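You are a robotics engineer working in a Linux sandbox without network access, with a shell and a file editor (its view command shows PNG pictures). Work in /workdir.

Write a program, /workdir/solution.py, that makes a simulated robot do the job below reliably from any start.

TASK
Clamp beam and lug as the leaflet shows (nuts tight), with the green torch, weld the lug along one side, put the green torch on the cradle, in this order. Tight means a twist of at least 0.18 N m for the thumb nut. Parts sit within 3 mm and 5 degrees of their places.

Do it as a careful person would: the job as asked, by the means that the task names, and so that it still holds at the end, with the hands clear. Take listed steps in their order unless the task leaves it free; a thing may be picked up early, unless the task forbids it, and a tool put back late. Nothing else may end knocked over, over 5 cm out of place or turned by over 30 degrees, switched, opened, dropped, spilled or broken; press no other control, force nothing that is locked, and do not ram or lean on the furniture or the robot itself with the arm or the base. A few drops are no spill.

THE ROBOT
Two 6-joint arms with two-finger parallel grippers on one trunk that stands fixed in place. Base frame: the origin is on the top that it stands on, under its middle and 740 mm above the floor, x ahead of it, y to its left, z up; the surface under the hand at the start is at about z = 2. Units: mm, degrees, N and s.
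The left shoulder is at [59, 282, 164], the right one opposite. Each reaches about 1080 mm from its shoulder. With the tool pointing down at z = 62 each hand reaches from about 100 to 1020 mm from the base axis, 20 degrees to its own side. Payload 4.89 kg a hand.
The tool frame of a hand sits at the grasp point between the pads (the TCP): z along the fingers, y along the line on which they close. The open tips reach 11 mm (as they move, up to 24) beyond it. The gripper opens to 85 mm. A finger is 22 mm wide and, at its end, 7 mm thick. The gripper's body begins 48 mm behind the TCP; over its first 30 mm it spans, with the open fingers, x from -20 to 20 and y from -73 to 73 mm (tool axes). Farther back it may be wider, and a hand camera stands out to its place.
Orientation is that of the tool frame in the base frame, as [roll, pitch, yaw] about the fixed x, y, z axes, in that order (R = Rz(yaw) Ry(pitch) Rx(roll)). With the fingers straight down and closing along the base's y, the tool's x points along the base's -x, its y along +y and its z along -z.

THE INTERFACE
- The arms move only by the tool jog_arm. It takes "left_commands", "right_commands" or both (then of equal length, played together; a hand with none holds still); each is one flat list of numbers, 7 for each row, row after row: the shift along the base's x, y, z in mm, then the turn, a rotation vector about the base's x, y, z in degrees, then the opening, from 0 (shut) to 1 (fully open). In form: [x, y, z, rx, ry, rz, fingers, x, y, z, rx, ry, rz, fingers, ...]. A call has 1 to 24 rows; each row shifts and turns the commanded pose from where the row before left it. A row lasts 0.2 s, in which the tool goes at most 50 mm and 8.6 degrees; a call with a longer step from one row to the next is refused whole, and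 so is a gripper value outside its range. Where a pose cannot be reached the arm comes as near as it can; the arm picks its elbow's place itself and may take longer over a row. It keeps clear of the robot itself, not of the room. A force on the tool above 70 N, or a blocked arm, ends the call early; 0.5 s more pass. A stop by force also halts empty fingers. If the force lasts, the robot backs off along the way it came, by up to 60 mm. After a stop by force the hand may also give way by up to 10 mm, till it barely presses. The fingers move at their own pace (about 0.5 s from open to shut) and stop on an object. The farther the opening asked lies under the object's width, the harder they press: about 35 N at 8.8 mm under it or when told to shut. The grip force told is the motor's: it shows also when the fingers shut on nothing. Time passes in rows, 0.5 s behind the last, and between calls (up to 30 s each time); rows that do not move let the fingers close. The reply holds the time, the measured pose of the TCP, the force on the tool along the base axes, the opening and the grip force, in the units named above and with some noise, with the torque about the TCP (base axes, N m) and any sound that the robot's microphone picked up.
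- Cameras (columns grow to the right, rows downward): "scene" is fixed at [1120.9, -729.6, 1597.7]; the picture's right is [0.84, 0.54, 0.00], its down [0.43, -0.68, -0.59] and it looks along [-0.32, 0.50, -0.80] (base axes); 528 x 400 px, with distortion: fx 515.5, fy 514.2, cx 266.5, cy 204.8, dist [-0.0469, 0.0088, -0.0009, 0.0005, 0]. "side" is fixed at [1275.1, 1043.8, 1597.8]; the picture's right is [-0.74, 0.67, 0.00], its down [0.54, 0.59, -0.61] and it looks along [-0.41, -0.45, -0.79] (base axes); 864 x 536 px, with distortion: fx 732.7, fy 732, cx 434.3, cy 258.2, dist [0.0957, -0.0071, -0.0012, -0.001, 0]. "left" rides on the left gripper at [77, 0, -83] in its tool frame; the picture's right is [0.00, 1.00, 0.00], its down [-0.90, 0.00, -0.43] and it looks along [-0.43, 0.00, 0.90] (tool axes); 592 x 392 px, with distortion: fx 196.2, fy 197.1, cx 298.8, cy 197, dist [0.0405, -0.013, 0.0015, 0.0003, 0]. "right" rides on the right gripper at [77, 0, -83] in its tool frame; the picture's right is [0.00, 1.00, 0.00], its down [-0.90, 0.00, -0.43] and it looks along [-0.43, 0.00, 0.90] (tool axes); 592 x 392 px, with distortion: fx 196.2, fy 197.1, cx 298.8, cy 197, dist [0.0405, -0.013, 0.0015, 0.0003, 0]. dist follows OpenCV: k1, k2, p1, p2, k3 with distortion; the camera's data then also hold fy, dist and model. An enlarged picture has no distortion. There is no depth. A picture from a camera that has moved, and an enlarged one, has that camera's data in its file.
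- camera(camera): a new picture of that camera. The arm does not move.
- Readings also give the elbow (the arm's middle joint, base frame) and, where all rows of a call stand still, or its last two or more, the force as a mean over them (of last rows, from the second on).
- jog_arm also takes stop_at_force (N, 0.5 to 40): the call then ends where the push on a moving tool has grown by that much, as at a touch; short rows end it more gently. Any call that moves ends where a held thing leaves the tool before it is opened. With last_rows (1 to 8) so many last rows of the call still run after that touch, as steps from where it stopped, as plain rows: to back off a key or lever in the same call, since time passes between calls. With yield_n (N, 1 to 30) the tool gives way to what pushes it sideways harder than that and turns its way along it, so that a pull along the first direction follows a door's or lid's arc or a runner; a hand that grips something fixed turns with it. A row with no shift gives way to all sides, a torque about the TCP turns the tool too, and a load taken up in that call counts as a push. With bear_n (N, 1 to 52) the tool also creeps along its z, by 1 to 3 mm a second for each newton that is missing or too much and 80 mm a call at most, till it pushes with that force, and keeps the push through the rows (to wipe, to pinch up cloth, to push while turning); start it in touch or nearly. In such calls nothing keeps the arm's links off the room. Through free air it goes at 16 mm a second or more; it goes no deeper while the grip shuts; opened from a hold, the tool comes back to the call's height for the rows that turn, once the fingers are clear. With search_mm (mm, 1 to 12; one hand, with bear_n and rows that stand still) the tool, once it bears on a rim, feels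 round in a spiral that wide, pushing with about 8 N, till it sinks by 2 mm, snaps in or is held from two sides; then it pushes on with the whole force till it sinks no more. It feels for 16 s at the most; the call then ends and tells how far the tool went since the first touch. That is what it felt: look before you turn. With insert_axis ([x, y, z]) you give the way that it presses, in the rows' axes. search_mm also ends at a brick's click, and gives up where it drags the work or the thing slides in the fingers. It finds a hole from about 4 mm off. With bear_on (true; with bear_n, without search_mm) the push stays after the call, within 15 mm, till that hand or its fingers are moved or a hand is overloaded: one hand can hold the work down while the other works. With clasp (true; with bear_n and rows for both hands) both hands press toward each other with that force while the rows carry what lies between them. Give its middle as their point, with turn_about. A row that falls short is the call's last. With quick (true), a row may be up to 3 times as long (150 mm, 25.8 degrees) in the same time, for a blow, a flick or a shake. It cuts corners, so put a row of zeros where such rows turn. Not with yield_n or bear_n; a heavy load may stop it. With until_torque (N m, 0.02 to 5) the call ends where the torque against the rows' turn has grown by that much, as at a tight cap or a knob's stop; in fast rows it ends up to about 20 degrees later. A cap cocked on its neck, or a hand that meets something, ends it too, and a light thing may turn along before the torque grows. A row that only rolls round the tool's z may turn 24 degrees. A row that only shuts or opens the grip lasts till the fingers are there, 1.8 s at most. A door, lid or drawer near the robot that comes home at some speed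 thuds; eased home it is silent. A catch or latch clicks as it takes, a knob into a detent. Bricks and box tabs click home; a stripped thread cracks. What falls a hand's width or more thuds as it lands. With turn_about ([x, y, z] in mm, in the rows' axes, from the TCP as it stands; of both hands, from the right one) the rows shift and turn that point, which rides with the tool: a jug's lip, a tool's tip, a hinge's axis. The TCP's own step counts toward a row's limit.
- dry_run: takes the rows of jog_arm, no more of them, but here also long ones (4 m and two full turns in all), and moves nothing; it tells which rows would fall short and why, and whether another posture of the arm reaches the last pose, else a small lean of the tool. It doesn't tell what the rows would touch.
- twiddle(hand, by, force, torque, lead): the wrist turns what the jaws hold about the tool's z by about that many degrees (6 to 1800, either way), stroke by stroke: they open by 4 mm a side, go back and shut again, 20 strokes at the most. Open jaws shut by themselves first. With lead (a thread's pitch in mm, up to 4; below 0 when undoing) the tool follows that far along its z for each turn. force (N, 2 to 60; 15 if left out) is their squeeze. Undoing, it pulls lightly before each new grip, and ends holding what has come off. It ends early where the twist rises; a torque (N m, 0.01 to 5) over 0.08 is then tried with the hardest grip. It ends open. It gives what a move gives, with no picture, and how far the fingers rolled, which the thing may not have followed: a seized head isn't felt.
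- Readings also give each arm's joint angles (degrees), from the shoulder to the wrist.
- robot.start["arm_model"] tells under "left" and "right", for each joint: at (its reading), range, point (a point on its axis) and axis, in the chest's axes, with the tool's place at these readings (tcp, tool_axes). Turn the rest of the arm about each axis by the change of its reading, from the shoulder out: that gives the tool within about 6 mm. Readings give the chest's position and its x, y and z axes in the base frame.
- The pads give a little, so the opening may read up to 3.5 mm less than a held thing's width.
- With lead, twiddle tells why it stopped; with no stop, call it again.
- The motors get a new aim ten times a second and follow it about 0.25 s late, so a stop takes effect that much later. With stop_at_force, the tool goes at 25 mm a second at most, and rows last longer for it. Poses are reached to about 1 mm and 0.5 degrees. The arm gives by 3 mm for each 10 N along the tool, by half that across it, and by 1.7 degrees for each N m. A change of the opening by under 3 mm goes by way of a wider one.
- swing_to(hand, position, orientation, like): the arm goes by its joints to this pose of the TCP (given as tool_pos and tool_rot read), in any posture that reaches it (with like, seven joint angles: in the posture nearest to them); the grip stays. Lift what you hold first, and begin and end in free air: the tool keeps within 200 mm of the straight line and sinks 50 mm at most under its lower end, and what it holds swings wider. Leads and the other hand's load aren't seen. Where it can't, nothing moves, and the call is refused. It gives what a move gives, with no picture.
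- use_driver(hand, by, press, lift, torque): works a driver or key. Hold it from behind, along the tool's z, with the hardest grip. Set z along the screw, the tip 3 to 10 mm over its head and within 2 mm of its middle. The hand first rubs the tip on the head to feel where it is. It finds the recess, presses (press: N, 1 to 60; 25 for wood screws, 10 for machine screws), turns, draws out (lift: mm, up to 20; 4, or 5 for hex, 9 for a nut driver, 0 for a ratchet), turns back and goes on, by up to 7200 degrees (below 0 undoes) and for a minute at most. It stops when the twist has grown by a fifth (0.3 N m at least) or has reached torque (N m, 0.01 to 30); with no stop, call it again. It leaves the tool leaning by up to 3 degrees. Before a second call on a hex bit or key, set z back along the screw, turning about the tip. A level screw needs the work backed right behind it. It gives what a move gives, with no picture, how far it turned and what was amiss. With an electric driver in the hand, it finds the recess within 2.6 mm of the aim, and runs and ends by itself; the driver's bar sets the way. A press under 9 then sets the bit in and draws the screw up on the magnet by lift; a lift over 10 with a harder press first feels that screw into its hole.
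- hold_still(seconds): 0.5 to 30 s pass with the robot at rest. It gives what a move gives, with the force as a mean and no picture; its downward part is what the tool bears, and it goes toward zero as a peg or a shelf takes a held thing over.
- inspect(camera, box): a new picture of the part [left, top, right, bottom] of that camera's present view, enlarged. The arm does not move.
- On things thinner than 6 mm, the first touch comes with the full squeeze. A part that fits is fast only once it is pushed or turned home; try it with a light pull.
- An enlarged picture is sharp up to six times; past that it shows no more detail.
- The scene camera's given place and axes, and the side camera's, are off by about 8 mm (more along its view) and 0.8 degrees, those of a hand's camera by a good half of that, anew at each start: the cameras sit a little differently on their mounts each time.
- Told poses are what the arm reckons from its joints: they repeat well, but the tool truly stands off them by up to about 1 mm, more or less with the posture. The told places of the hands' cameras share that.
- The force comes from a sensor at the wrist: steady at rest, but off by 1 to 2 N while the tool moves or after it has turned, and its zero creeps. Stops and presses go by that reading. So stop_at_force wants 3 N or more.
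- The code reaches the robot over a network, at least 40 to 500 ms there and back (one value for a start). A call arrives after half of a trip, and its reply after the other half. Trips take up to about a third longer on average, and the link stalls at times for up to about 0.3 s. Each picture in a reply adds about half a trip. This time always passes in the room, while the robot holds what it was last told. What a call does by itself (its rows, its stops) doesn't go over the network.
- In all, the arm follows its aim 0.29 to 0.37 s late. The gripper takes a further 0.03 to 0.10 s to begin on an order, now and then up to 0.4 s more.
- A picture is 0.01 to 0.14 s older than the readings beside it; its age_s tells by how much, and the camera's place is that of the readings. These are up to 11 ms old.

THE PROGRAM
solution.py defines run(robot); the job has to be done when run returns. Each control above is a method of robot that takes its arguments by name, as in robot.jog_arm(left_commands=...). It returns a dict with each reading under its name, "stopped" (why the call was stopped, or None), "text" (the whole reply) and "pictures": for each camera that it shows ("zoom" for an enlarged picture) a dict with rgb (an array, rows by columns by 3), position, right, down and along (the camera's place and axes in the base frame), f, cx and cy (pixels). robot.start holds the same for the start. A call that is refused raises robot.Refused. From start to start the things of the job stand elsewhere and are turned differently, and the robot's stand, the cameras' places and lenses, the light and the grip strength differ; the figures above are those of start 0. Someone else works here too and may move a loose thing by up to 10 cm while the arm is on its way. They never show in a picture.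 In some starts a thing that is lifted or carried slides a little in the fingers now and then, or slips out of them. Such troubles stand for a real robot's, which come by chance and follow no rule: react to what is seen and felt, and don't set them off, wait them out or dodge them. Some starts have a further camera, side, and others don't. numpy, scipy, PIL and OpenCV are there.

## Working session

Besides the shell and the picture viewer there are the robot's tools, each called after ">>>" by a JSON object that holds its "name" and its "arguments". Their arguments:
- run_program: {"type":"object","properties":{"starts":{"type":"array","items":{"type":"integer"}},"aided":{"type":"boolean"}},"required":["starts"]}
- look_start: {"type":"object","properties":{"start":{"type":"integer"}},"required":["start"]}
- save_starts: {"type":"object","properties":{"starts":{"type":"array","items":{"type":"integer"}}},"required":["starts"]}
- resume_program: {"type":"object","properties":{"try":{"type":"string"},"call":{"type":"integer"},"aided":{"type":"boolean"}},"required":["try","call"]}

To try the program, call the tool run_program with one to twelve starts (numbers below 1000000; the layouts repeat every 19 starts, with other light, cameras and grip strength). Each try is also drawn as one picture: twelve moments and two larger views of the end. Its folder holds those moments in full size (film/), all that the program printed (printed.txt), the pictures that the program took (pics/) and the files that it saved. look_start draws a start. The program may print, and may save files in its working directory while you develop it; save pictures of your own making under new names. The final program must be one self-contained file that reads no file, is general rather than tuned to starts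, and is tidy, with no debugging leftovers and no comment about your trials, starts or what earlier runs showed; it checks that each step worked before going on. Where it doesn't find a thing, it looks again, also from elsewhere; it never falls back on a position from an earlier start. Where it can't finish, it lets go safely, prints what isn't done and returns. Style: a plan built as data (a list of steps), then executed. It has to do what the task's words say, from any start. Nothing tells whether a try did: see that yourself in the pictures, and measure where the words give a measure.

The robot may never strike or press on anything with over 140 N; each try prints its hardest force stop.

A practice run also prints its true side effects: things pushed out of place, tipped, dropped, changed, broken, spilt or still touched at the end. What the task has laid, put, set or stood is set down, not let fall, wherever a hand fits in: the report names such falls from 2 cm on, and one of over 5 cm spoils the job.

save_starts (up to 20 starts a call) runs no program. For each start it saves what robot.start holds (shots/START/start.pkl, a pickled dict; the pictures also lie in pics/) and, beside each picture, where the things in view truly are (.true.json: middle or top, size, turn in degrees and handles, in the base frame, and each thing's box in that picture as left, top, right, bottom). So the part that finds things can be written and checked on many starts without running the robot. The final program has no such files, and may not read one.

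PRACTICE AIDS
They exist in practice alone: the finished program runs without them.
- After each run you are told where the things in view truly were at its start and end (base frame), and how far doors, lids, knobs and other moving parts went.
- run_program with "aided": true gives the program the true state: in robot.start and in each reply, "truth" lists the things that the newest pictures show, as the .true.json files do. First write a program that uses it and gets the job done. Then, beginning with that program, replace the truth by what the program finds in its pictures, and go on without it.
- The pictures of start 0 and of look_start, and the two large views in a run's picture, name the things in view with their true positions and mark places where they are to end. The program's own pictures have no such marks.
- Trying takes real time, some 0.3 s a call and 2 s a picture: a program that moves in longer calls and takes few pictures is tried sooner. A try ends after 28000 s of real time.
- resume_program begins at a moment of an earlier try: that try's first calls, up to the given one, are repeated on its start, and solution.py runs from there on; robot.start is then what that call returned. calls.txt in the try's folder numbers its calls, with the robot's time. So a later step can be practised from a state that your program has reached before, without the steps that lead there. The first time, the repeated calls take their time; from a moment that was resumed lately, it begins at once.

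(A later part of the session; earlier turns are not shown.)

```bash
cd /workdir && cat src/i_handling.py
```

```text
# ---------------------------------------------------------------- taking things and putting them down

FIXTURES = ("plate", "board", "holder", "cradle")
SIGNS = ("card", "leaflet")
CLOSE_PLAY = (3, 3, 3, 2, 2, 2)
CLOSE_VIEW_PLAY = (0.7, 0.7, 0.7, 0.08, 0.08, 0.08)
SLIDE = (13, 0, 13, 0, 20, 0)
HOVER, OVERTRAVEL = 8, 2.5


def measure(rig, thing, guess=lambda views: ()):
    """Fits a thing to close pictures, among the things that stand fast. Tells whether the pictures bear it out."""
    rig.call("hold_still", seconds=0.5)
    views, others = rig.views_of(thing), rig.all_but(thing)
    landmarks = [other for other in others if other.name in FIXTURES or other in rig.fitted]
    freedom = np.array([1, 1, 1, 0, 0, 0] if thing.name == "nut" else [1] * 6) + 1e-4
    best, found = PLAUSIBLE, None
    for retry in (False, True):
        seen = thing.at(thing.pose)
        if retry:
            guesses = itertools.chain([thing.pose], guess(views))
            seen.pose = best_fit(views, thing, guesses, freedom * FREE, others, CLEAR)[1]
        for view in views:
            view.mounted(rig.mounts[view.camera])
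        fit(views, {seen: freedom * CLOSE_PLAY}, landmarks, others, (2.5, 2, 1.5, 1, 0.7), CLOSE_VIEW_PLAY)
        score = support(views, seen, others)[0]
        if score > best:
            best, found = score + 0.05, seen.pose
        if score > CLEAR:
            break
    if found is not None:
        thing.pose = found
    return found is not None


def measure_grip(rig, arm):
    """Finds out how the held thing sits in the fingers. Gives by how many mm or degrees that has changed."""
    thing, before = arm.held, arm.grip
    seen = measure(rig, thing, lambda views: shaken_guesses(views, thing, arm.pose, SLIDE, rig.all_but(thing)))
    rig.check_hold(arm)
    if not seen:
        raise Trouble(f"the {thing.name} cannot be made out in the fingers")
    arm.grip = inverse(arm.pose) @ thing.pose
    return max(gap(before, arm.grip))


def check_signs(rig):
    """Takes pictures of the bench with the arms out of the way, and notes where the signs now stand."""
    views = overview(rig)
    for sign in [thing for thing in rig.things if thing.name in SIGNS]:
        if support(views, sign, rig.things, 1.5)[0] < SURE:
            find(rig, views, sign)
    return views


def check_bench(rig):
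    """Makes sure that the loose things are where they were, and finds those that are not."""
    views = check_signs(rig)
    for thing in rig.all_but(*rig.fitted):
        score, count = support(views, thing, rig.things, 1.5)
        if thing.name in PARTS and count > 40 and score < 0.3:
            rig.unsettled.setdefault(thing, thing.middle[None])
    for thing, trail in rig.unsettled.items():
        below = trail[:1] * [1, 1, 0.5]
        views += [rig.look(camera, below[0], thing.solid.radius + 90)
                  for camera in rig.finders if rig.finder(camera).shows(below).all()]
    find_all(rig, views, list(rig.unsettled))


def take(rig, arm, thing, grasp, stance):
    rig.park(rig.other(arm))
    rig.set_fingers(arm, stance.opening)
    thing.pose = stance.place.pose
    rig.failures.append((arm, thing.pose @ grasp.pose))
    rig.travel(arm, arm.joints_for(thing.pose @ grasp.pose @ APPROACH)[0])
    rig.unsettled[thing] = thing.middle[None]
    upside_down = [thing.pose @ pose(21 * Z, spin(180 * X))] if thing.name == "nut" else []
    if not measure(rig, thing, lambda views: upside_down) or max(gap(thing.pose, stance.place.pose)) > 8:
        rig.failures.pop()
        raise Trouble(f"the {thing.name} is not where it was")

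    tool = thing.pose @ grasp.pose
    rig.move(arm, tool @ APPROACH)
    arm.way_out = [arm.pose]
    if rig.feel_to(arm, tool, 8, 20) > 2.5:
        raise Trouble(f"the fingers met something on their way to the {thing.name}")
    rig.set_fingers(arm, 0)
    if not -4.5 < arm.opening - grasp.width < 2.5 or arm.opening < 1.5:
        raise Trouble(f"the fingers missed the {thing.name}")

    rig.failures.pop()
    arm.held, arm.grip, arm.held_width = thing, inverse(grasp.pose), arm.opening
    arm.held_from, arm.way_out = replace(stance, place=replace(stance.place, pose=thing.pose)), []
    rig.move(arm, shifted(arm.pose, stance.lift), 0.15)
    measure_grip(rig, arm)


def line_up(rig, arm, place):
    """Brings the held thing to a pose, looking and correcting."""
    for tolerance in (0.5, 0.6, 0.8, 1, 1.5):
        rig.move(arm, place @ inverse(arm.grip), 0.2)
        if measure_grip(rig, arm) < tolerance:
            return
    raise Trouble(f"the {arm.held.name} does not keep its place in the fingers")


def lower(rig, arm, place):
    """Carries the held thing over a place, and lets it down till it is felt to rest there."""
    hover = shifted(place.pose, (place.lead_in + HOVER) * Z)
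    rig.travel(arm, arm.joints_for(shifted(hover, 25 * Z) @ inverse(arm.grip))[0])
    measure_grip(rig, arm)
    for aside in (0 * X, 0 * X, X, -X, Y, -Y):
        line_up(rig, arm, shifted(hover, aside))
        goal = shifted(place.pose, aside) @ inverse(arm.grip)
        rig.move(arm, shifted(goal, (place.lead_in + 5) * Z))
        if rig.feel_to(arm, shifted(goal, -OVERTRAVEL * Z), 8, 8) < OVERTRAVEL + (2 if place.is_seat else 6):
            return
        rig.move(arm, shifted(goal, (place.lead_in + HOVER) * Z), 0.1)
        measure_grip(rig, arm)
    raise Trouble(f"the {arm.held.name} does not go down into its place")


def let_go(rig, arm, opening):
    """Opens the fingers that far, and farther where there is room, and draws them back."""
    arm.held, arm.way_out = None, [arm.pose @ APPROACH]
    joints = arm.joints_for(in_steps([arm.pose, *arm.way_out]))
    wider = [wide for wide in np.minimum(opening + np.array([12, 25, 45]), FULL_OPENING)
             if rig.room(arm, joints, wide)[1].min() > 5]
    rig.set_fingers(arm, max([opening, *wider]))
    withdraw(rig, arm)


def withdraw(rig, arm):
    if arm.way_out:
        rig.follow(arm, arm.way_out, 0.25)
        arm.way_out = []


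def screw_on(rig, arm):
    """Runs the nut down from the top of its stud, and tightens it."""
    if angle_between(arm.pose[:3, 2], -Z) > 5:
        raise Trouble("the nut has turned in the fingers")
    arm.held, arm.way_out = None, [arm.pose @ APPROACH]
    for _ in range(4):
        reply = rig.call("twiddle", hand=arm.side, by=1800, force=15, torque=0.3, lead=THREAD_PITCH)
        arm.aim, arm.asked_opening = arm.pose, arm.opening
        if "rose to the torque" in reply["text"]:
            return
    raise Trouble("the nut does not get tight")


def put(rig, arm, stance):
    thing, place = arm.held, stance.place.pose
    try:
        lower(rig, arm, stance.place)
    except Trouble:
        if arm.held:
            rig.failures.append((arm, place @ inverse(arm.grip)))
        raise
    if thing.name == "nut" and stance.place.is_seat:
        screw_on(rig, arm)
        place = thing.pose = shifted(place, (POST_TOP + STRAP_THICKNESS - STUD_TOP) * Z)
    let_go(rig, arm, stance.opening)
    if not stance.place.is_seat:
        return
    if not measure(rig, thing):
        raise Trouble(f"the {thing.name} is not where it was put")
    del rig.unsettled[thing]
    distance, angle = gap(thing.pose, place)
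    if distance > 2.2 or angle > 3.5:
        raise Trouble(f"the {thing.name} sits {distance:.1f} mm and {angle:.1f} degrees off its place")


def put_back(rig, arm):
    """Sets the held thing down where it came from, by feel alone if it cannot be lined up."""
    place = arm.held_from.place
    try:
        lower(rig, arm, place)
    except Trouble:
        if not arm.held:
            raise
        goal = place.pose @ inverse(arm.grip)
        rig.travel(arm, arm.joints_for(shifted(goal, (place.lead_in + 30) * Z))[0])
        rig.feel_to(arm, goal, 5, 12)
    let_go(rig, arm, arm.held_from.opening)


def free_hands(rig):
    """Puts back what the hands hold, and draws them away."""
    for arm in (rig.arms["right"], rig.arms["left"]):
        if arm.held:
            put_back(rig, arm)
        elif arm.way_out:
            rig.set_fingers(arm, max(arm.asked_opening, arm.opening + 12 * (arm.squeeze > 3)))
            withdraw(rig, arm)
        rig.park(arm)


def push(rig, arm, frames, opening):
    """Slides a thing with the finger tips. The poses are: above, before it, touching, at the end, off it, above."""
    rig.set_fingers(arm, opening)
    rig.failures.append((arm, frames[2]))
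    rig.travel(arm, arm.joints_for(frames[0])[0])
    arm.way_out = frames[:1]
    if rig.feel_to(arm, frames[1], 8, 20) < 3:
        for frame in frames[2:4]:
            rig.feel_to(arm, frame, 12, 18)
        arm.way_out = [arm.pose @ inverse(frames[3]) @ frame for frame in frames[4:]]
    withdraw(rig, arm)


def fit_part(rig, name):
    """Brings a loose part to its seat. If need be it is first shoved clear, or put down for a change of grip."""
    for _ in range(6):
        check_bench(rig)
        loose = [thing for thing in rig.all_but(*rig.fitted) if thing.name == name]
        transfer = choose_transfer(rig, loose)
        if not transfer:
            arm, frames = choose_shove(rig, loose[0])
            rig.unsettled[loose[0]] = loose[0].middle[None]
            push(rig, arm, frames, SHOVING_OPENING)
            continue
        take(rig, transfer.arm, transfer.thing, transfer.grasp, transfer.take)
        put(rig, transfer.arm, transfer.leave)
        if transfer.leave.place.is_seat:
            if name == "shoe":
                transfer.thing.pose = transfer.leave.place.pose
            rig.fitted.append(transfer.thing)
            return
    raise DeadEnd(f"the {name} does not come to lie so that it can be fitted")
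```

```bash
cd /workdir && ls runs | tail -30; for d in runs/020_* runs/021_*; do echo -n "$d: "; awk '/STEP 9/{f=1} f&&/^ M[0-9]+ torch/{m=$0} f&&/SEAM/{n++; if(n==2){print m; exit}}' $d/log.txt | sed 's/.*moved//' | cut -c1-130; done
```

```text
018_start59
018_start61
018_start63
018_start64
018_start74
019_start74
020_start76
020_start77
020_start78
020_start79
020_start81
020_start82
020_start83
020_start84
020_start85
020_start89
020_start90
020_start93
021_start102
021_start109
021_start112
021_start80
021_start86
021_start87
021_start88
021_start91
021_start92
021_start94
021_start96
021_start98
runs/020_start76:  [-0.72  0.24 -0.62] [ 0.03 -0.6  -0.09] sc 0.62/375 ri 0.49/347 le 0.77/271 si 0.70/374
runs/020_start77:  [-0.45 -0.03 -1.75] [-0.19 -1.02 -0.02] sc 0.61/381 ri 0.54/344 le 0.72/258 si 0.62/386
runs/020_start78:  [-0.05 -0.25 -0.2 ] [ 0.65  0.09 -0.02] sc 0.57/391 ri 0.58/335 le 0.68/250 si 0.67/383
runs/020_start79:  [-0.23 -0.01 -0.02] [ 0.14 -0.16  0.06] sc 0.60/297 ri 0.56/352 le 0.70/263 si 0.72/399
runs/020_start81:  [ 0.11  0.11 -0.17] [ 0.46 -0.11  0.05] sc 0.65/339 ri 0.54/351 le 0.69/257 si 0.72/346
runs/020_start82:  [-0.33 -0.2  -0.94] [ 0.45 -0.59  0.1 ] sc 0.67/336 ri 0.59/345 le 0.71/254 si 0.63/379
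runs/020_start83:  [-0.06  0.06 -0.56] [ 0.02 -0.47 -0.05] sc 0.55/348 ri 0.60/329 le 0.61/241 si 0.67/400
runs/020_start84:  [-0.21  0.37 -0.43] [ 0.35 -0.19 -0.03] sc 0.62/369 ri 0.57/346 le 0.75/251 si 0.65/389
runs/020_start85:  [-0.38 -0.21 -1.05] [ 0.61 -1.06  0.07] ri 0.57/339 le 0.66/251 si 0.69/340
runs/020_start89:  [-0.23 -0.07  0.41] [-0.25  0.1  -0.12] sc 0.64/371 ri 0.60/356 le 0.75/260 si 0.69/341
runs/020_start90:  [-0.13  0.26 -1.1 ] [-0.5  -0.74 -0.06] sc 0.63/392 ri 0.56/349 le 0.69/253 si 0.67/390
runs/020_start93:  [ 0.15 -0.14 -1.94] [ 0.12 -1.29 -0.13] sc 0.60/351 ri 0.59/311 le 0.71/268 si 0.66/341
runs/021_start102:  [-0.05 -0.14 -0.04] [-0.32 -0.01  0.14] sc 0.56/341 ri 0.59/337 le 0.72/267
runs/021_start109:  [0.14 0.18 0.2 ] [0.15 0.01 0.12] sc 0.66/362 ri 0.56/341 le 0.67/247
runs/021_start112:  [-0.36  0.    0.25] [0.81 0.36 0.04] sc 0.56/401 ri 0.49/339 le 0.74/249
runs/021_start80:  [-0.24  0.17 -1.05] [-0.41 -0.51  0.05] sc 0.56/352 ri 0.58/345 le 0.70/253
runs/021_start86:  [ 0.21  0.01 -0.13] [ 0.36 -0.27  0.03] sc 0.66/353 ri 0.58/353 le 0.65/267
runs/021_start87:  [ 0.11 -0.32 -1.64] [ 0.74 -0.41  0.27] sc 0.53/390 ri 0.63/329 le 0.75/255
runs/021_start88:  [-0.07  0.05 -1.2 ] [-0.27 -0.52  0.02] sc 0.57/380 ri 0.63/347 le 0.73/254
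runs/021_start91:  [-0.3  -0.26 -1.79] [ 0.08 -1.24  0.27] sc 0.57/376 ri 0.56/347 le 0.64/257
runs/021_start92:  [-0.02  0.09 -0.01] [ 0.09 -0.08 -0.04] sc 0.60/392 ri 0.54/350 le 0.72/266
runs/021_start94:  [-0.63  0.33 -0.41] [ 0.02 -0.28 -0.11] sc 0.64/344 ri 0.55/354 le 0.75/265
runs/021_start96:  [-0.43  0.14  0.48] [ 0.04 -0.17  0.08] ri 0.53/354 le 0.76/262
runs/021_start98:  [-0.56 -0.47 -0.34] [0.88 0.07 0.21] sc 0.62/384 ri 0.57/348 le 0.71/260
```

```bash
cd /workdir && grep -n -i -E "torch|nozzle|trigger" src/b_models.py src/h_grasps.py src/g_survey.py; sed -n '/^def grasps_at/,/^$/p' src/h_grasps.py; sed -n '/^TORCH/,/^$/p' src/b_models.py; bash dev/lg.sh 021_start91 'STEP 9' 'SEAM68' 250 | tail -32
```

```text
src/b_models.py:10:NOZZLE_WAY = unit([1, 0, -1])
src/b_models.py:11:NOZZLE_END = 40 * X + 78 * NOZZLE_WAY
src/b_models.py:12:TORCH_IN_CRADLE = pose([64.5, 0, 85])
src/b_models.py:58:TORCH = Solid([np.vstack([prism(-120, -6, octagon(15.1, 16.1, 6)), prism(-126, 0, octagon(9.5, 10.1, 3.8))]),
src/b_models.py:60:               turned(40 * X, [(18.7, 10.5), (28.4, 10.5)], NOZZLE_WAY),
src/b_models.py:61:               turned(40 * X, [(28, 9.8), (59, 9.8), (77.6, 7)], NOZZLE_WAY),
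src/h_grasps.py:130:    "torch": Kind(
src/h_grasps.py:134:        Place(TORCH_IN_CRADLE, 20),
src/h_grasps.py:243:    if name == "torch":
src/g_survey.py:9:PARTS = ("beam", "shoe", "shoe", "strap", "strap", "nut", "nut", "lug", "torch")
src/g_survey.py:66:    "torch": (TORCH, [by_host("cradle", TORCH_IN_CRADLE, (15, 2, 3, 25, 3, 3)), by_falling]),
def grasps_at(point, closing, width, depth, leans, cost=0.0, precise=False, pointing=-Z):
    """Grasps with the tips so deep past a point, leaning about the closing line, with the camera on either side."""
    grasps = []
    for lean, side in itertools.product(leans, (closing, -closing)):
        along = spin(lean * closing) @ pointing
        axes = np.column_stack([np.cross(side, along), side, along])
        grasps.append(Grasp(pose(point + (depth - tip_reach(width)) * along, axes), width, cost, precise))
    return grasps

TORCH_IN_CRADLE = pose([64.5, 0, 85])
LUG_IN_HOLDER = pose([0, 0, 8])
WELDER_ON_LEAD = pose([580, 365, 0]) @ turn_by(-90)

TORCH = Solid([np.vstack([prism(-120, -6, octagon(15.1, 16.1, 6)), prism(-126, 0, octagon(9.5, 10.1, 3.8))]),
               turned(0 * X, [(-1, 4.6), (30, 4.6)], X), turned(0 * X, [(-125, 12.1), (-161, 7.8)], X),
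               turned(40 * X, [(18.7, 10.5), (28.4, 10.5)], NOZZLE_WAY),
               turned(40 * X, [(28, 9.8), (59, 9.8), (77.6, 7)], NOZZLE_WAY),
               box(-52.4, -22.4, -21.5, -14, -8, 8)], spacing=3)
CRADLE = Solid([box(-72.5, 72.5, -40, 40, 0, 4)]
               + [piece for x in (-59.5, 49.5) for piece in (
                   box(x, x + 10, -24, 24, 1, 69),
                   *both_sides(prism(x, x + 10, [(16, 68), (24, 68), (24, 87), (20.2, 87), (16, 79)])))], spacing=3)
LEAFLET = sign(193, 420, 265, 146)
CARD = sign(117, 270, 169, 93)
WELDER = Solid([np.vstack([prism(-145, 145, np.add(octagon(110, 140, 10), (0, 150))),
                           box(-155, 155, -100, 100, 20, 280)]),
                *cord([(-102, 0, 285), (-90, 0, 324), (90, 0, 324), (102, 0, 285)], 6.5),
                box(150, 186, -64, -32, 172, 204)], spacing=10)
  425 941.8s take/move l [637.1 621.0 156.4] e[-0.6 -0.0 -0.2] F[-2.0 -1.9 -1.0] T[0.08 -0.15 0.03] o48.4 g0.2
  427 947.9s take/feel_to l [610.4 608.9 94.1] e[0.6 0.8 0.4] F[0.2 0.5 0.3] T[-0.05 -0.01 0.02] o48.4 g0.1
  428 949.3s take/set_fingers l [610.6 609.0 94.3] e[0.7 0.8 0.5] F[-0.6 0.2 2.4] T[0.11 -0.37 0.02] o29.9 g33.0
  429 952.5s take/move l [611.2 608.6 153.9] e[0.6 -0.4 -0.4] F[-0.1 0.7 -5.2] T[-0.04 -0.1 0.03] o29.9 g32.8
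  430 953.8s measure/measure l [611.3 608.6 153.8] e[0.0 0.0 0.0] F[0.1 0.8 -5.2] T[-0.06 -0.09 0.03] o29.9 g33.0
 M62 torch True [526.7 569.1 143.6] h-154.9 t0.1 moved [-0.73 -0.32 -0.75] [ 0.    0.08 -0.02] sc 0.57/368 le 0.77/262
  433 960.3s weld/travel l [711.1 216.1 224.9] e[0.8 -0.2 -0.5] F[-0.2 0.6 -4.9] T[0.07 -0.15 0.04] o29.9 g32.5
  434 961.6s measure/measure l [711.0 216.1 225.0] e[0.0 0.0 0.0] F[-0.5 0.5 -5.0] T[0.09 -0.19 0.02] o29.9 g32.6
 M63 torch True [617.9 215.9 216.5] h-179.8 t0.4 moved [ 0.17 -0.37  1.28] [0.27 0.17 0.3 ] sc 0.52/377 ri 0.57/320 le 0.68/260
 SEAM64 [-30 -25 -20 -15 -10  -5   0   5  10  15  20  25  30]
  441 970.3s weld/move l [710.6 281.7 224.5] e[0.6 -0.5 -0.0] F[0.1 -0.8 -4.6] T[0.17 -0.2 -0.1] o29.9 g33.0
  442 972.4s line_up/move l [691.7 281.9 204.8] e[1.1 -0.3 -0.3] F[0.4 -0.1 -4.7] T[0.09 -0.15 -0.05] o29.9 g33.0
  443 973.7s measure/measure l [691.6 281.9 204.7] e[0.0 0.0 0.0] F[0.4 0.0 -4.6] T[0.08 -0.17 -0.05] o29.9 g32.3
 M65 torch True [598.5 281.7 195.4] h-179.9 t0.2 moved [-0.19 -0.18 -0.29] [ 0.09 -0.01  0.01] sc 0.57/378 ri 0.58/326 le 0.69/262
  447 979.4s lay_bead/set_fingers r [319.4 -277.0 448.0] e[0.4 -0.1 -0.5] F[-0.8 0.5 0.3] T[-0.03 -0.09 0.01] o53.9 g0.1
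  448 984.5s lay_bead/travel r [627.7 281.6 258.1] e[-0.3 -0.7 -0.4] F[-2.0 -0.2 1.0] T[0.05 -0.16 0.04] o53.9 g0.0
  449 986.0s line_up/move l [691.7 281.8 204.7] e[1.0 -0.6 -0.5] F[0.6 0.0 -5.3] T[0.06 -0.1 -0.06] o29.9 g32.6
  450 987.4s measure/measure l [691.7 281.8 204.7] e[0.0 0.0 0.0] F[0.6 0.1 -5.2] T[0.07 -0.1 -0.06] o29.9 g33.1
 M66 torch True [598.7 281.8 195.2] h-179.9 t0.3 moved [ 0.11  0.16 -0.15] [ 0.04 -0.1  -0.03] sc 0.55/378 ri 0.59/302 le 0.66/261
  454 993.3s lay_bead/feel_to l [691.7 281.8 204.7] e[0.0 0.0 0.0] F[0.7 0.3 -5.0] T[0.05 -0.11 -0.04] o29.9 g32.9
  455 998.0s lay_bead/feel_to r [628.4 282.8 208.7] e[0.3 0.3 0.3] F[0.1 -0.1 0.3] T[0.0 0.03 0.02] o53.9 g0.1
  456 1003.6s weld/lay_bead l [691.6 261.8 204.9] e[0.8 -0.7 -0.2] F[0.7 -2.5 -5.2] T[-0.11 0.06 0.11] o29.9 g32.7 r [627.8 262.7 209.1] e[-0.3 -0.0 0.7] F[-0.1 3.1 0.5] T[0.1 -0.09 0.09] o31.3 g19.2 heard: click
  457 1008.7s weld/lay_bead l [691.7 238.8 204.9] e[0.8 -0.5 -0.2] F[2.2 -2.3 -6.8] T[0.3 -0.33 0.13] o29.9 g33.4 r [628.2 239.8 208.7] e[0.2 0.2 0.2] F[-1.3 2.6 0.8] T[-0.23 0.19 -0.04] o31.3 g19.1
  458 1013.8s weld/lay_bead l [691.3 215.6 205.0] e[0.3 -0.5 -0.1] F[1.5 -1.7 -6.1] T[-0.05 -0.15 0.14] o29.9 g33.1 r [627.7 216.6 208.5] e[-0.4 0.1 -0.1] F[-0.6 1.8 0.3] T[0.16 0.09 0.04] o31.3 g18.7
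  459 1015.0s lay_bead/set_fingers r [628.1 216.2 208.8] e[0.1 -0.3 0.3] F[0.9 0.2 0.3] T[-0.03 0.15 -0.03] o53.9 g0.0
  460 1017.3s lay_bead/withdraw r [628.2 216.2 258.5] e[0.1 0.0 -0.3] F[0.9 0.6 -0.7] T[-0.06 0.06 -0.05] o53.9 g0.0
  461 1021.9s park/travel r [319.0 -277.3 447.9] e[0.1 -0.4 -0.6] F[1.1 0.1 -0.4] T[-0.04 0.15 -0.02] o53.9 g0.0
  462 1024.0s lay_bead/move l [710.4 216.3 224.3] e[0.4 0.0 -0.4] F[0.0 0.4 -5.1] T[0.08 -0.11 0.0] o29.9 g33.2
  463 1025.4s weld/travel l [710.3 216.2 224.4] e[0.3 -0.1 -0.3] F[0.1 0.5 -5.4] T[0.07 -0.09 0.01] o29.9 g32.8
  464 1026.7s measure/measure l [710.3 216.3 224.4] e[0.0 0.0 0.0] F[-0.1 0.7 -5.4] T[0.04 -0.11 0.0] o29.9 g32.5
 M67 torch True [616.9 216.4 213.4] h-180.0 t1.2 moved [-0.3  -0.26 -1.79] [ 0.08 -1.24  0.27] sc 0.57/376 ri 0.56/347 le 0.64/257
 SEAM68 [20 25 30]
```

```bash
cd /workdir && ls runs/021_start91 | grep -v -E '^[mb][0-9]+.pkl' | head -30; ls runs/021_start91/film; cat runs/021_start91/printed.txt | head -20; cat /tmp/s2.py; cat dev/load.py
```

```text
calls.txt
film
film.png
first.pkl
log.txt
pics
printed.txt
solution.py
state0.pkl
state1.pkl
state11.pkl
state12.pkl
state13.pkl
state2.pkl
state3.pkl
state4.pkl
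state5.pkl
state6.pkl
state7.pkl
state8.pkl
state9.pkl
00_0s.png
01_52s.png
02_133s.png
03_274s.png
04_430s.png
05_788s.png
06_1107s.png
07_1361s.png
08_1678s.png
09_2308s.png
10_2842s.png
11_3452s.png
weld the lug along one side: the bead does not run from end to end
weld the lug along one side: the bead does not run from end to end
weld the lug along one side: the bead does not run from end to end
weld the lug along one side: the bead does not run from end to end
weld the lug along one side: the bead does not run from end to end
weld the lug along one side: the bead does not run from end to end
weld the lug along one side: the bead does not run from end to end
weld the lug along one side: the bead does not run from end to end
Not done: weld the lug along one side; put the torch on its cradle
exec(open('/workdir/dev/load.py').read())
import re,os
ims=[]
for run in sorted(sum([glob.glob(f'/workdir/runs/{p}*') for p in sys.argv[1:]],[])):
    run=os.path.basename(run); ks=[int(x) for x in re.findall(r'SEAM(\d+)',open(f'/workdir/runs/{run}/log.txt').read())]
    if len(ks)<2: continue
    rig,views=bench(run,ks[1]); seam=seam_frame(rig); v=[v for v in views if v.camera=='left'][0]
    pts=apply(seam,grid((-11,-38),(11,38),0.2)@[-unit(X+Z),-Y])
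    im=cv2.remap(v.rgb[...,::-1].copy(),np.float32(v.project(pts)[0]),None,cv2.INTER_LINEAR)
    im=np.uint8(np.clip(im*(150/np.percentile(im,85)),0,255)); cv2.putText(im,run,(200,12),0,0.4,(255,0,255),1); ims.append(im)
while len(ims)%4: ims.append(ims[0]*0)
cv2.imwrite('/workdir/dev/t.png',np.vstack([np.hstack(ims[i:i+4]) for i in range(0,len(ims),4)]))
import pickle,time,glob,json,sys
for _f in sorted(glob.glob('/workdir/src/*.py')): exec(compile(open(_f).read(),_f,'exec'))
exec(open('/workdir/dev/draw.py').read())
def heading(frame): return np.degrees(np.arctan2(frame[1, 0], frame[0, 0]))
def wrap(angle): return (angle + 180) % 360 - 180
class Fake:
    def __init__(s,start): s.start=start
def start_of(s): return pickle.load(open(f'/workdir/shots/{s}/start.pkl','rb'))
def truth_of(s):
    seen={}
    for f in glob.glob(f'/workdir/shots/{s%19}/pics/*.true.json'):
        for t in json.load(open(f))['things']: seen[(t['name'],tuple(t.get('centre',t.get('top'))))]=t
    return [t for k,t in sorted(seen.items())]
def survey_of(run):
    d=pickle.load(open(f'{run}/survey.pkl','rb'))
    rig=Rig(Fake(d['start']))
    for a in rig.arms.values(): a.joints=REST_JOINTS.copy(); a.pose=a.posture(REST_JOINTS)[0][0]
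    return rig,[View(e['camera'],e['picture'],e['balls']).mounted(np.eye(4)) for e in d['log']]
def versus(t,s,key):
    T=min([x for x in truth_of(s) if key in x['name']],key=lambda x:np.linalg.norm(np.array(x['centre'])-t.middle))
    return f"{(t.middle-T['centre']).round(1)} yaw {wrap(heading(t.pose)+180-T['yaw']):.0f} tilt {angle_between(t.pose[:3,2],Z):.0f}/{T['tilt']}"
def add_lead(rig):
    if rig.things and not any(t.name=='earth lead' for t in rig.things): rig.things.append(Thing('earth lead',FEET_AND_EARTH_LEAD,pose(rig.one('plate').pose[:3,3])@turn_by(90)))
def world(run):
    rig,views=survey_of(run)
    rig.mounts,T=pickle.load(open(run+'/world.pkl','rb'))
    rig.things=[Thing(n,PLATE if n=='plate' else SEARCHES[n][0],p) for n,p in T]; add_lead(rig)
    for v in views: v.mounted(rig.mounts[v.camera])
    return rig,views
def tell(m):
    a,b=m.take.place.pose@m.grasp.pose,m.leave.place.pose@m.grasp.pose
    return f"{m.thing.name} {m.thing.middle[:2].round()} {m.arm.side[0]} w{m.grasp.width:.0f} {'' if m.leave.place.is_seat else 'STOP'} to {m.thing.at(m.leave.place.pose).middle.round()} dn{-m.leave.place.pose[2,:3].round(1)} cost {m.cost:.1f} ({m.take.cost:.1f} {m.leave.cost:.1f}) lean {angle_between(a[:3,2],-Z):.0f} {angle_between(b[:3,2],-Z):.0f}"
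def why(rig,arm,thing,place,g,spare=5):
    tool=place@g.pose
    joints = arm.joints_for([tool, blend(tool, tool @ APPROACH, 0.3), tool @ APPROACH, shifted(tool, (KINDS[thing.name].lead_in+40) * Z)])
    head=f'{arm.side[0]} w{g.width:.0f} lean {angle_between(tool[:3,2],-Z):.0f} q{joints[0].round()}'
    if not arm.allows(joints).all(): return head+' joints'
    b=arm.balls(joints,g.width+2*spare)[:,5:]
    out=[]
    for t in rig.all_but(thing)+[None]:
        r=room_around(b,[t] if t else [])
        k=np.unravel_index(r.argmin(),r.shape)
        out.append((round(float(r.min())-0.1*(t is None),1),t.name if t else 'bench',int(k[0]),int(k[1]+5-35)))
    return f"{head} {sorted(out)[:2]} {rig.room(arm, joints, g.width+2*spare, None, rig.all_but(thing), REST_JOINTS).min(1)[:2].round()}"
def restore(run,s):
    rig=Rig(Fake(pickle.load(open(f'/workdir/runs/{run}/first.pkl','rb'))))
    rig.mounts,rig.homes=s['mounts'],s['homes']
    rig.things=[Thing(n,{'plate': PLATE, 'earth lead': FEET_AND_EARTH_LEAD}.get(n) or SEARCHES[n][0],p) for n,p in s['things']]; add_lead(rig)
    rig.fitted=[rig.things[k] for k in s['fitted']]; rig.unsettled={rig.things[k]:v for k,v in s.get('unsettled',{}).items()}
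    for side,a in rig.arms.items():
        h,a.grip,a.held_width,a.held_from,a.asked_opening,a.way_out,a.pose,a.opening=s['arms'][side]
        a.held=None if h is None else rig.things[h]; a.joints=a.joints_for(a.pose)[0]; a.aim=a.pose
    return rig
def unpack(rig,packed):
    return [View(e['camera'],dict(e['picture'],rgb=cv2.imdecode(e['jpg'],1)),e['balls']).mounted(rig.mounts[e['camera']]) for e in packed]
def moment(run,k):
    d=pickle.load(open(f'/workdir/runs/{run}/m{k:03d}.pkl','rb'))
    rig=restore(run,d['state']); return rig,unpack(rig,d['views']),rig.things[d['index']],d
def bench(run,k,key='state'):
    d=pickle.load(open(f'/workdir/runs/{run}/b{k:03d}.pkl','rb'))
    rig=restore(run,d[key]); return rig,unpack(rig,d['views'])
def state(run,k): return restore(run,pickle.load(open(f'/workdir/runs/{run}/state{k}.pkl','rb')))
def crop(v,things,others,centre,radius,H=300,label=''):
    p,dep=v.project(centre); r=radius*v.focal/dep; sc=H/2/r
    M=np.array([[sc,0,H*0.755-sc*p[0]],[0,sc,H/2-sc*p[1]]])
    im=cv2.warpAffine(v.rgb[...,::-1].copy(),M,(int(H*1.51),H),flags=cv2.INTER_CUBIC)
    for t in things:
        i=v.visible_edges(t,[*things,*others])
        if not len(i): continue
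        px,_=v.project(apply(t.pose,t.solid.points[i])); _,_,m,c,ps=v.match_edges(t,i,0.8)
        for q,ok in zip(px@M[:,:2].T+M[:,2],(np.abs(m)<np.maximum(0.8,1.1*ps))&(c>0.25)):
            cv2.circle(im,tuple((q*16).round().astype(int)),16,((0,255,0) if t is things[0] else (255,255,0)) if ok else (0,0,255),-1,cv2.LINE_AA,4)
    cv2.putText(im,label+' '+v.camera,(4,14),0,0.5,(255,0,255),1)
    return im
```

```bash
cd /workdir && ls runs | head -20; ls pics | head; ls dev; ls runs/001*/pics | head -30
```

```text
002_start0
003_start2
004_start15
005_start5
006_start0
006_start1
007_start19
007_start20
007_start21
007_start22
007_start23
007_start24
007_start26
007_start27
007_start29
007_start31
007_start32
007_start33
008_start4
008_start6
build.py
cal.py
draw.py
dv.py
ed.py
h.py
kin.py
layouts.txt
lg.sh
lib0.py
load.py
m.py
m0.png
m1.png
m2.png
m3.png
m4.pkl
mod1.py
mod2.py
mont.py
par.sh
pfit.py
show.py
sim.py
sum.py
t.png
t1.png
tile.py
x1.py
x2.pyls: cannot access 'runs/001*/pics': No such file or directory
```

```bash
cd /workdir && ls pics/ runs/002_start0 runs/002_start0/pics runs/003_start2/pics| head -80; df -h /workdir | tail -1; grep STEP runs/021_start91/log.txt runs/020_start77/log.txt runs/020_start85/log.txt runs/020_start93/log.txt runs/021_start87/log.txt | grep 'STEP 9'
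```

```text
pics/:

runs/002_start0:
calls.txt
film
film.png
pics
printed.txt
solution.py

runs/002_start0/pics:
000_left.json
000_left.png
000_right.json
000_right.png
000_scene.json
000_scene.png
000_side.json
000_side.png
001_zoom.json
001_zoom.png
002_zoom.json
002_zoom.png
003_zoom.json
003_zoom.png
004_zoom.json
004_zoom.png
005_zoom.json
005_zoom.png
006_zoom.json
006_zoom.png

runs/003_start2/pics:
000_left.json
000_left.png
000_right.json
000_right.png
000_scene.json
000_scene.png
000_side.json
000_side.png
006_right.json
006_right.png
007_zoom.json
007_zoom.png
008_zoom.json
008_zoom.png
009_zoom.json
009_zoom.png
010_zoom.json
010_zoom.png
011_zoom.json
011_zoom.png
012_zoom.json
012_zoom.png
013_zoom.json
013_zoom.png
014_zoom.json
014_zoom.png
015_zoom.json
015_zoom.png
/dev/vda        252G   13G   69G  16% /
runs/021_start91/log.txt:STEP 9 weld the lug along one side (call 414, 1054s)
runs/020_start77/log.txt:STEP 9 weld the lug along one side (call 399, 1196s)
runs/020_start85/log.txt:STEP 9 weld the lug along one side (call 410, 1201s)
runs/020_start93/log.txt:STEP 9 weld the lug along one side (call 961, 2739s)
runs/021_start87/log.txt:STEP 9 weld the lug along one side (call 441, 1071s)
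```

```bash
cd /workdir && python -c "
import cv2,numpy as np,glob
ims=[cv2.imread(f) for f in sorted(glob.glob('runs/002_start0/pics/00[1-6]_zoom.png'))]
ims=[cv2.resize(i,(640,int(640*i.shape[0]/i.shape[1]))) for i in ims]
H=max(i.shape[0] for i in ims)
ims=[np.pad(i,((0,H-i.shape[0]),(0,0),(0,0))) for i in ims]
cv2.imwrite('dev/t.png',np.vstack([np.hstack(ims[:3]),np.hstack(ims[3:])]))
"
```

```text
(no output)
```

View /workdir/dev/t.png

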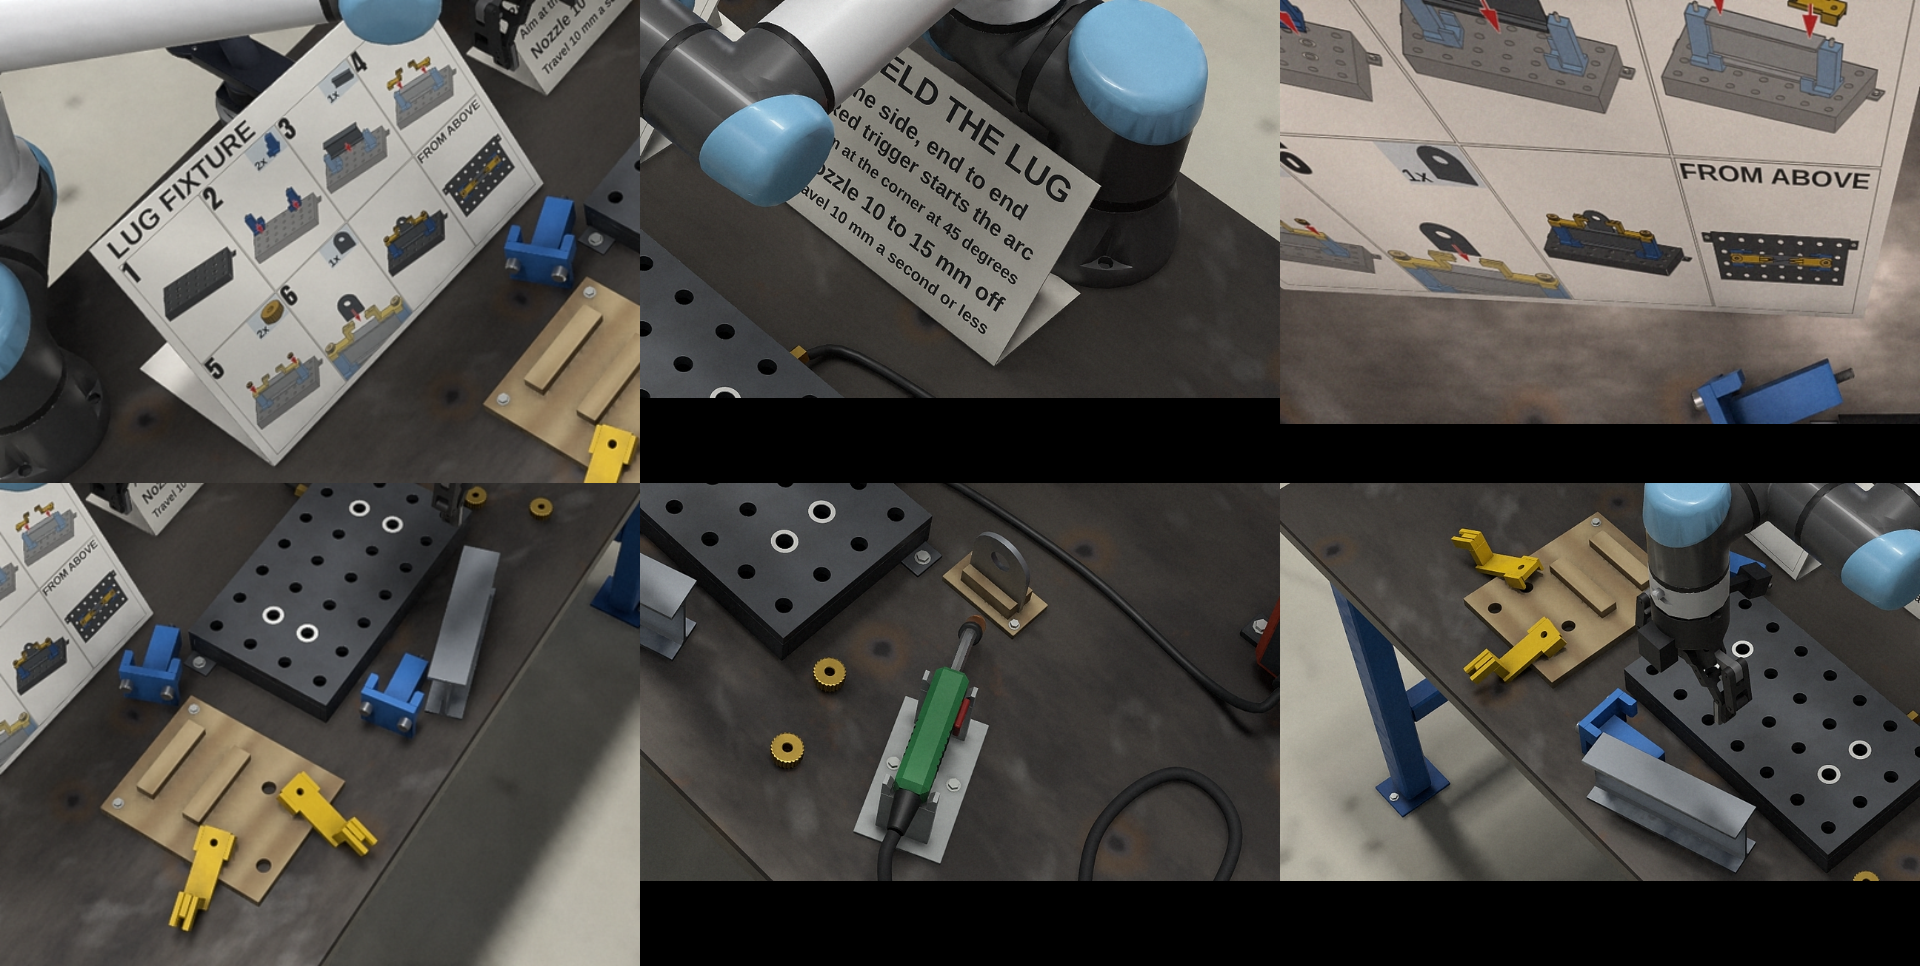

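```bash
cd /workdir && awk '/STEP 9/{f=1} f&&/weld\/lay_bead/{n++; last=$0} f&&/^ M[0-9]+ torch/{if(n){sub(/.*moved/,""); print n, substr($0,1,50); n=0}}' runs/021_start91/log.txt | head -30; for r in 020_start77 020_start85 020_start93 021_start102 021_start92 020_start89; do echo $r; grep -B1 -m3 'weld/lay_bead' runs/$r/log.txt | cut -c1-230; done; sed -n 125,137p src/h_grasps.py
```

```text
3  [-0.3  -0.26 -1.79] [ 0.08 -1.24  0.27] sc 0.57/3
2  [-0.41 -0.02 -1.14] [ 0.23 -0.74  0.25] sc 0.54/3
1  [-0.4   0.07 -1.09] [ 0.03 -0.18 -0.05] sc 0.62/3
1  [-0.3  -0.13 -0.41] [ 0.33 -0.5   0.1 ] sc 0.55/3
1  [-0.3  -0.08 -0.38] [ 0.16 -0.24  0.03] sc 0.55/3
1  [-1.04  0.16 -1.04] [ 0.24 -0.46 -0.08] sc 0.65/3
1  [-0.02 -0.04 -0.52] [ 0.17 -0.59 -0.01] sc 0.56/3
1  [-0.13 -0.13 -0.83] [ 0.29 -0.32  0.15] sc 0.54/3
1  [-0.57 -0.41 -1.14] [ 0.3  -0.37  0.08] sc 0.63/3
1  [-0.6 -0.1 -0.5] [ 0.55 -0.16  0.24] sc 0.52/376 
1  [-0.06 -0.04 -0.27] [ 0.12 -0.14  0.17] sc 0.53/3
1  [-0.46 -0.42 -1.27] [ 0.09 -0.39  0.03] sc 0.61/3
1  [ 0.1  -0.31 -0.36] [ 0.23 -0.19  0.18] sc 0.56/3
1  [-0.2  -0.38 -0.59] [ 0.3  -0.41  0.27] sc 0.54/3
1  [-0.65 -0.15 -1.67] [ 0.14 -0.51 -0.11] sc 0.64/3
1  [-0.19 -0.42 -0.34] [ 0.33 -0.16  0.25] sc 0.52/3
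1  [-0.34 -0.02 -0.25] [ 0.7  -0.18  0.22] sc 0.53/3
1  [-0.68 -0.08 -1.22] [ 0.02 -0.43 -0.06] sc 0.64/3
1  [-0.35 -0.01 -0.55] [ 0.76 -0.25  0.4 ] sc 0.51/3
1  [-0.39 -0.5  -0.77] [ 0.45 -0.52  0.26] sc 0.55/3
1  [-0.44 -0.19 -1.42] [ 0.36 -0.35 -0.11] sc 0.63/3
1  [-0.24 -0.26 -0.33] [ 0.31 -0.17  0.07] sc 0.53/3
1  [-0.17  0.03 -0.55] [ 0.12 -0.36  0.09] sc 0.52/3
1  [-0.3  -0.45 -0.86] [-0.02 -0.27 -0.03] sc 0.65/3
020_start77
  452 837.8s lay_bead/feel_to r [626.9 284.1 209.4] e[-0.1 0.0 0.6] F[0.6 0.1 0.6] T[-0.01 0.11 -0.02] o54.1 g0.0
  453 843.1s weld/lay_bead l [691.4 263.5 204.2] e[0.9 0.7 -0.3] F[1.3 -2.1 -6.4] T[0.38 -0.06 -0.18] o30.1 g40.7 r [626.9 264.7 209.2] e[-0.1 0.4 0.3] F[-0.5 0.8 1.8] T[-0.21 0.02 -0.11] o31.2 g24.8 heard: click
  454 848.1s weld/lay_bead l [691.2 239.9 204.3] e[0.6 0.1 -0.1] F[1.6 -2.0 -3.8] T[0.27 0.31 -0.13] o30.1 g40.6 r [626.8 241.1 209.0] e[-0.2 -0.1 0.0] F[-0.4 0.6 0.7] T[-0.05 -0.17 -0.06] o31.2 g24.6
  455 853.0s weld/lay_bead l [691.0 217.0 204.2] e[0.3 0.3 -0.2] F[2.3 -1.4 -5.8] T[0.4 -0.03 -0.16] o30.1 g40.1 r [626.6 218.3 209.0] e[-0.3 0.2 0.0] F[-1.1 -0.3 0.5] T[-0.14 0.21 -0.12] o31.2 g24.7
020_start85
  454 828.3s lay_bead/feel_to r [628.2 282.9 208.0] e[0.4 -0.1 -0.8] F[0.7 0.0 1.1] T[0.01 0.16 0.02] o54.1 g0.0
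  455 833.6s weld/lay_bead l [690.8 262.4 204.2] e[0.2 0.3 -0.1] F[-0.4 2.2 -4.9] T[-0.18 -0.33 0.08] o30.1 g28.3 r [628.2 263.3 208.3] e[0.3 0.1 -0.4] F[1.0 0.3 0.9] T[-0.15 0.16 -0.09] o31.2 g15.7 heard: click
  456 838.5s weld/lay_bead l [690.6 239.3 204.3] e[-0.0 0.3 -0.0] F[0.1 1.2 -4.1] T[0.04 -0.33 0.03] o30.1 g27.8 r [627.7 240.3 208.2] e[-0.2 0.2 -0.4] F[-0.1 0.0 0.6] T[-0.17 0.15 0.03] o31.2 g16.4
  457 843.5s weld/lay_bead l [690.7 216.4 204.6] e[0.1 0.4 0.3] F[0.6 1.6 -2.5] T[-0.28 -0.01 0.09] o30.1 g27.4 r [627.9 217.4 208.6] e[0.1 0.4 0.0] F[-0.7 0.0 0.8] T[0.1 -0.03 0.01] o31.2 g16.4
020_start93
  1017 1771.2s lay_bead/feel_to r [626.8 234.9 209.2] e[0.8 -0.1 0.6] F[-0.3 0.0 0.3] T[-0.01 -0.02 0.0] o53.6 g0.0
  1018 1776.6s weld/lay_bead l [689.3 215.3 204.9] e[-0.5 0.5 -0.1] F[0.9 2.8 -6.2] T[-0.1 -0.23 -0.11] o30.0 g36.4 r [626.5 215.5 209.5] e[0.1 0.3 0.8] F[-1.3 -1.4 0.8] T[-0.13 -0.05 -0.03] o31.2 g21.0 heard: click
  1019 1781.5s weld/lay_bead l [689.1 192.3 205.0] e[-0.9 0.6 -0.0] F[-0.8 1.9 -5.3] T[0.02 0.1 0.07] o30.0 g37.2 r [626.3 192.3 209.4] e[-0.4 0.2 0.6] F[0.5 -0.6 0.8] T[-0.18 -0.32 -0.13] o31.2 g21.2
  1020 1786.5s weld/lay_bead l [689.4 169.2 205.0] e[-0.7 0.5 -0.0] F[-0.7 1.3 -4.3] T[-0.02 0.07 -0.01] o30.0 g36.4 r [626.6 169.1 209.2] e[-0.3 0.0 0.3] F[0.7 -0.6 0.3] T[-0.09 -0.25 -0.06] o31.2 g21.5
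021_start102
  508 1028.1s lay_bead/feel_to r [625.9 232.1 209.3] e[0.6 -0.8 -0.5] F[0.8 0.0 -0.5] T[0.0 0.06 0.0] o54.1 g0.1
  509 1033.5s weld/lay_bead l [687.3 212.4 205.2] e[-0.4 0.2 -0.1] F[0.4 -1.3 -5.7] T[0.15 -0.22 0.06] o30.1 g43.9 r [625.3 212.8 209.1] e[-0.0 -0.2 -0.7] F[1.0 0.6 0.1] T[-0.02 0.21 0.01] o31.4 g17.6 heard: click
  510 1038.4s weld/lay_bead l [687.4 189.5 205.4] e[-0.2 0.3 0.1] F[-0.6 -0.3 -7.2] T[0.17 -0.21 0.04] o30.1 g43.8 r [625.2 190.0 209.4] e[-0.1 0.1 -0.3] F[1.3 0.1 1.0] T[-0.07 0.09 -0.07] o31.4 g17.6
  511 1043.4s weld/lay_bead l [687.4 166.3 205.3] e[-0.2 0.2 0.0] F[0.5 -0.7 -4.6] T[0.31 -0.02 0.12] o30.1 g43.1 r [625.3 166.9 209.3] e[0.0 0.1 -0.3] F[0.2 0.2 -0.3] T[-0.15 -0.03 -0.08] o31.4 g17.3
021_start92
  398 939.8s lay_bead/feel_to r [626.6 284.3 209.0] e[-0.4 0.1 -0.4] F[0.0 0.3 0.2] T[-0.05 0.01 -0.02] o54.4 g0.1
  399 945.4s weld/lay_bead l [691.1 263.8 204.7] e[0.4 0.4 -0.7] F[1.2 2.0 -5.2] T[0.25 -0.02 -0.24] o30.0 g43.4 r [626.1 264.3 209.0] e[-0.8 -0.1 -0.3] F[-0.9 -3.2 0.0] T[-0.11 -0.06 -0.12] o31.2 g21.5 heard: click
  400 950.5s weld/lay_bead l [690.9 240.2 204.9] e[0.1 -0.2 -0.4] F[2.0 2.3 -5.0] T[0.17 -0.07 -0.19] o30.0 g43.9 r [626.1 240.9 209.3] e[-0.7 -0.4 0.0] F[-1.4 -3.1 0.0] T[-0.09 0.03 -0.08] o31.2 g21.3
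  401 955.7s weld/lay_bead l [691.1 218.0 205.1] e[0.3 0.7 -0.2] F[1.6 0.9 -3.6] T[0.28 -0.08 -0.12] o30.0 g43.2 r [626.2 218.3 209.2] e[-0.4 0.2 -0.1] F[-1.8 -1.8 -0.2] T[-0.12 0.01 -0.12] o31.2 g21.1
020_start89
  581 1058.4s lay_bead/feel_to r [626.8 232.6 208.0] e[0.2 -0.0 -0.6] F[-0.6 -0.2 0.4] T[0.04 -0.05 0.01] o54.0 g0.1
  582 1063.8s weld/lay_bead l [689.9 211.7 208.7] e[0.1 -0.1 -0.6] F[-0.5 1.2 -5.0] T[-0.19 -0.25 0.12] o30.0 g35.8 r [626.3 212.6 208.4] e[-0.2 -0.2 -0.1] F[-1.8 -0.4 0.8] T[0.11 -0.2 -0.04] o31.3 g17.5 heard: click
  583 1068.9s weld/lay_bead l [689.8 189.0 208.7] e[0.1 0.3 -0.5] F[-1.8 1.8 -6.5] T[0.0 -0.66 0.13] o30.0 g35.6 r [626.3 189.9 208.4] e[-0.1 0.2 -0.1] F[0.0 -0.3 2.0] T[-0.13 0.15 -0.02] o31.3 g17.5
  584 1074.0s weld/lay_bead l [690.3 165.6 209.0] e[0.7 -0.1 -0.1] F[-1.9 0.5 -6.1] T[-0.01 -0.65 0.33] o30.0 g35.9 r [626.5 166.6 208.7] e[0.3 -0.0 0.2] F[-0.6 1.4 1.6] T[-0.19 0.09 -0.14] o31.3 g17.5
        + grasps_at((20, 0, 50), Y, 6, 6, ALL_ROUND, 1)
        + grasps_at((18, 0, 14), Y, 6, 6, ALL_ROUND, 1),
        Place(pose(BEAM_TOP * Z), FORK_TOP),
        stops_at(BESIDE_PLATE, LUG, (Y,)),
        (np.eye(4), turn_by(180))),
    "torch": Kind(
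        grasps_at((-88, 0, 0), Y, 30.2, 14, (-26,), 0, True)[1:]
        + grasps_at((-75, 0, 0), Y, 30.2, 10, either_way(0, 20, 40), 0.5, True)
        + grasps_at((-75, 0, 0), Z, 32.2, 6, ALL_ROUND, 1, True, Y),
        Place(TORCH_IN_CRADLE, 20),
        []),
}
```

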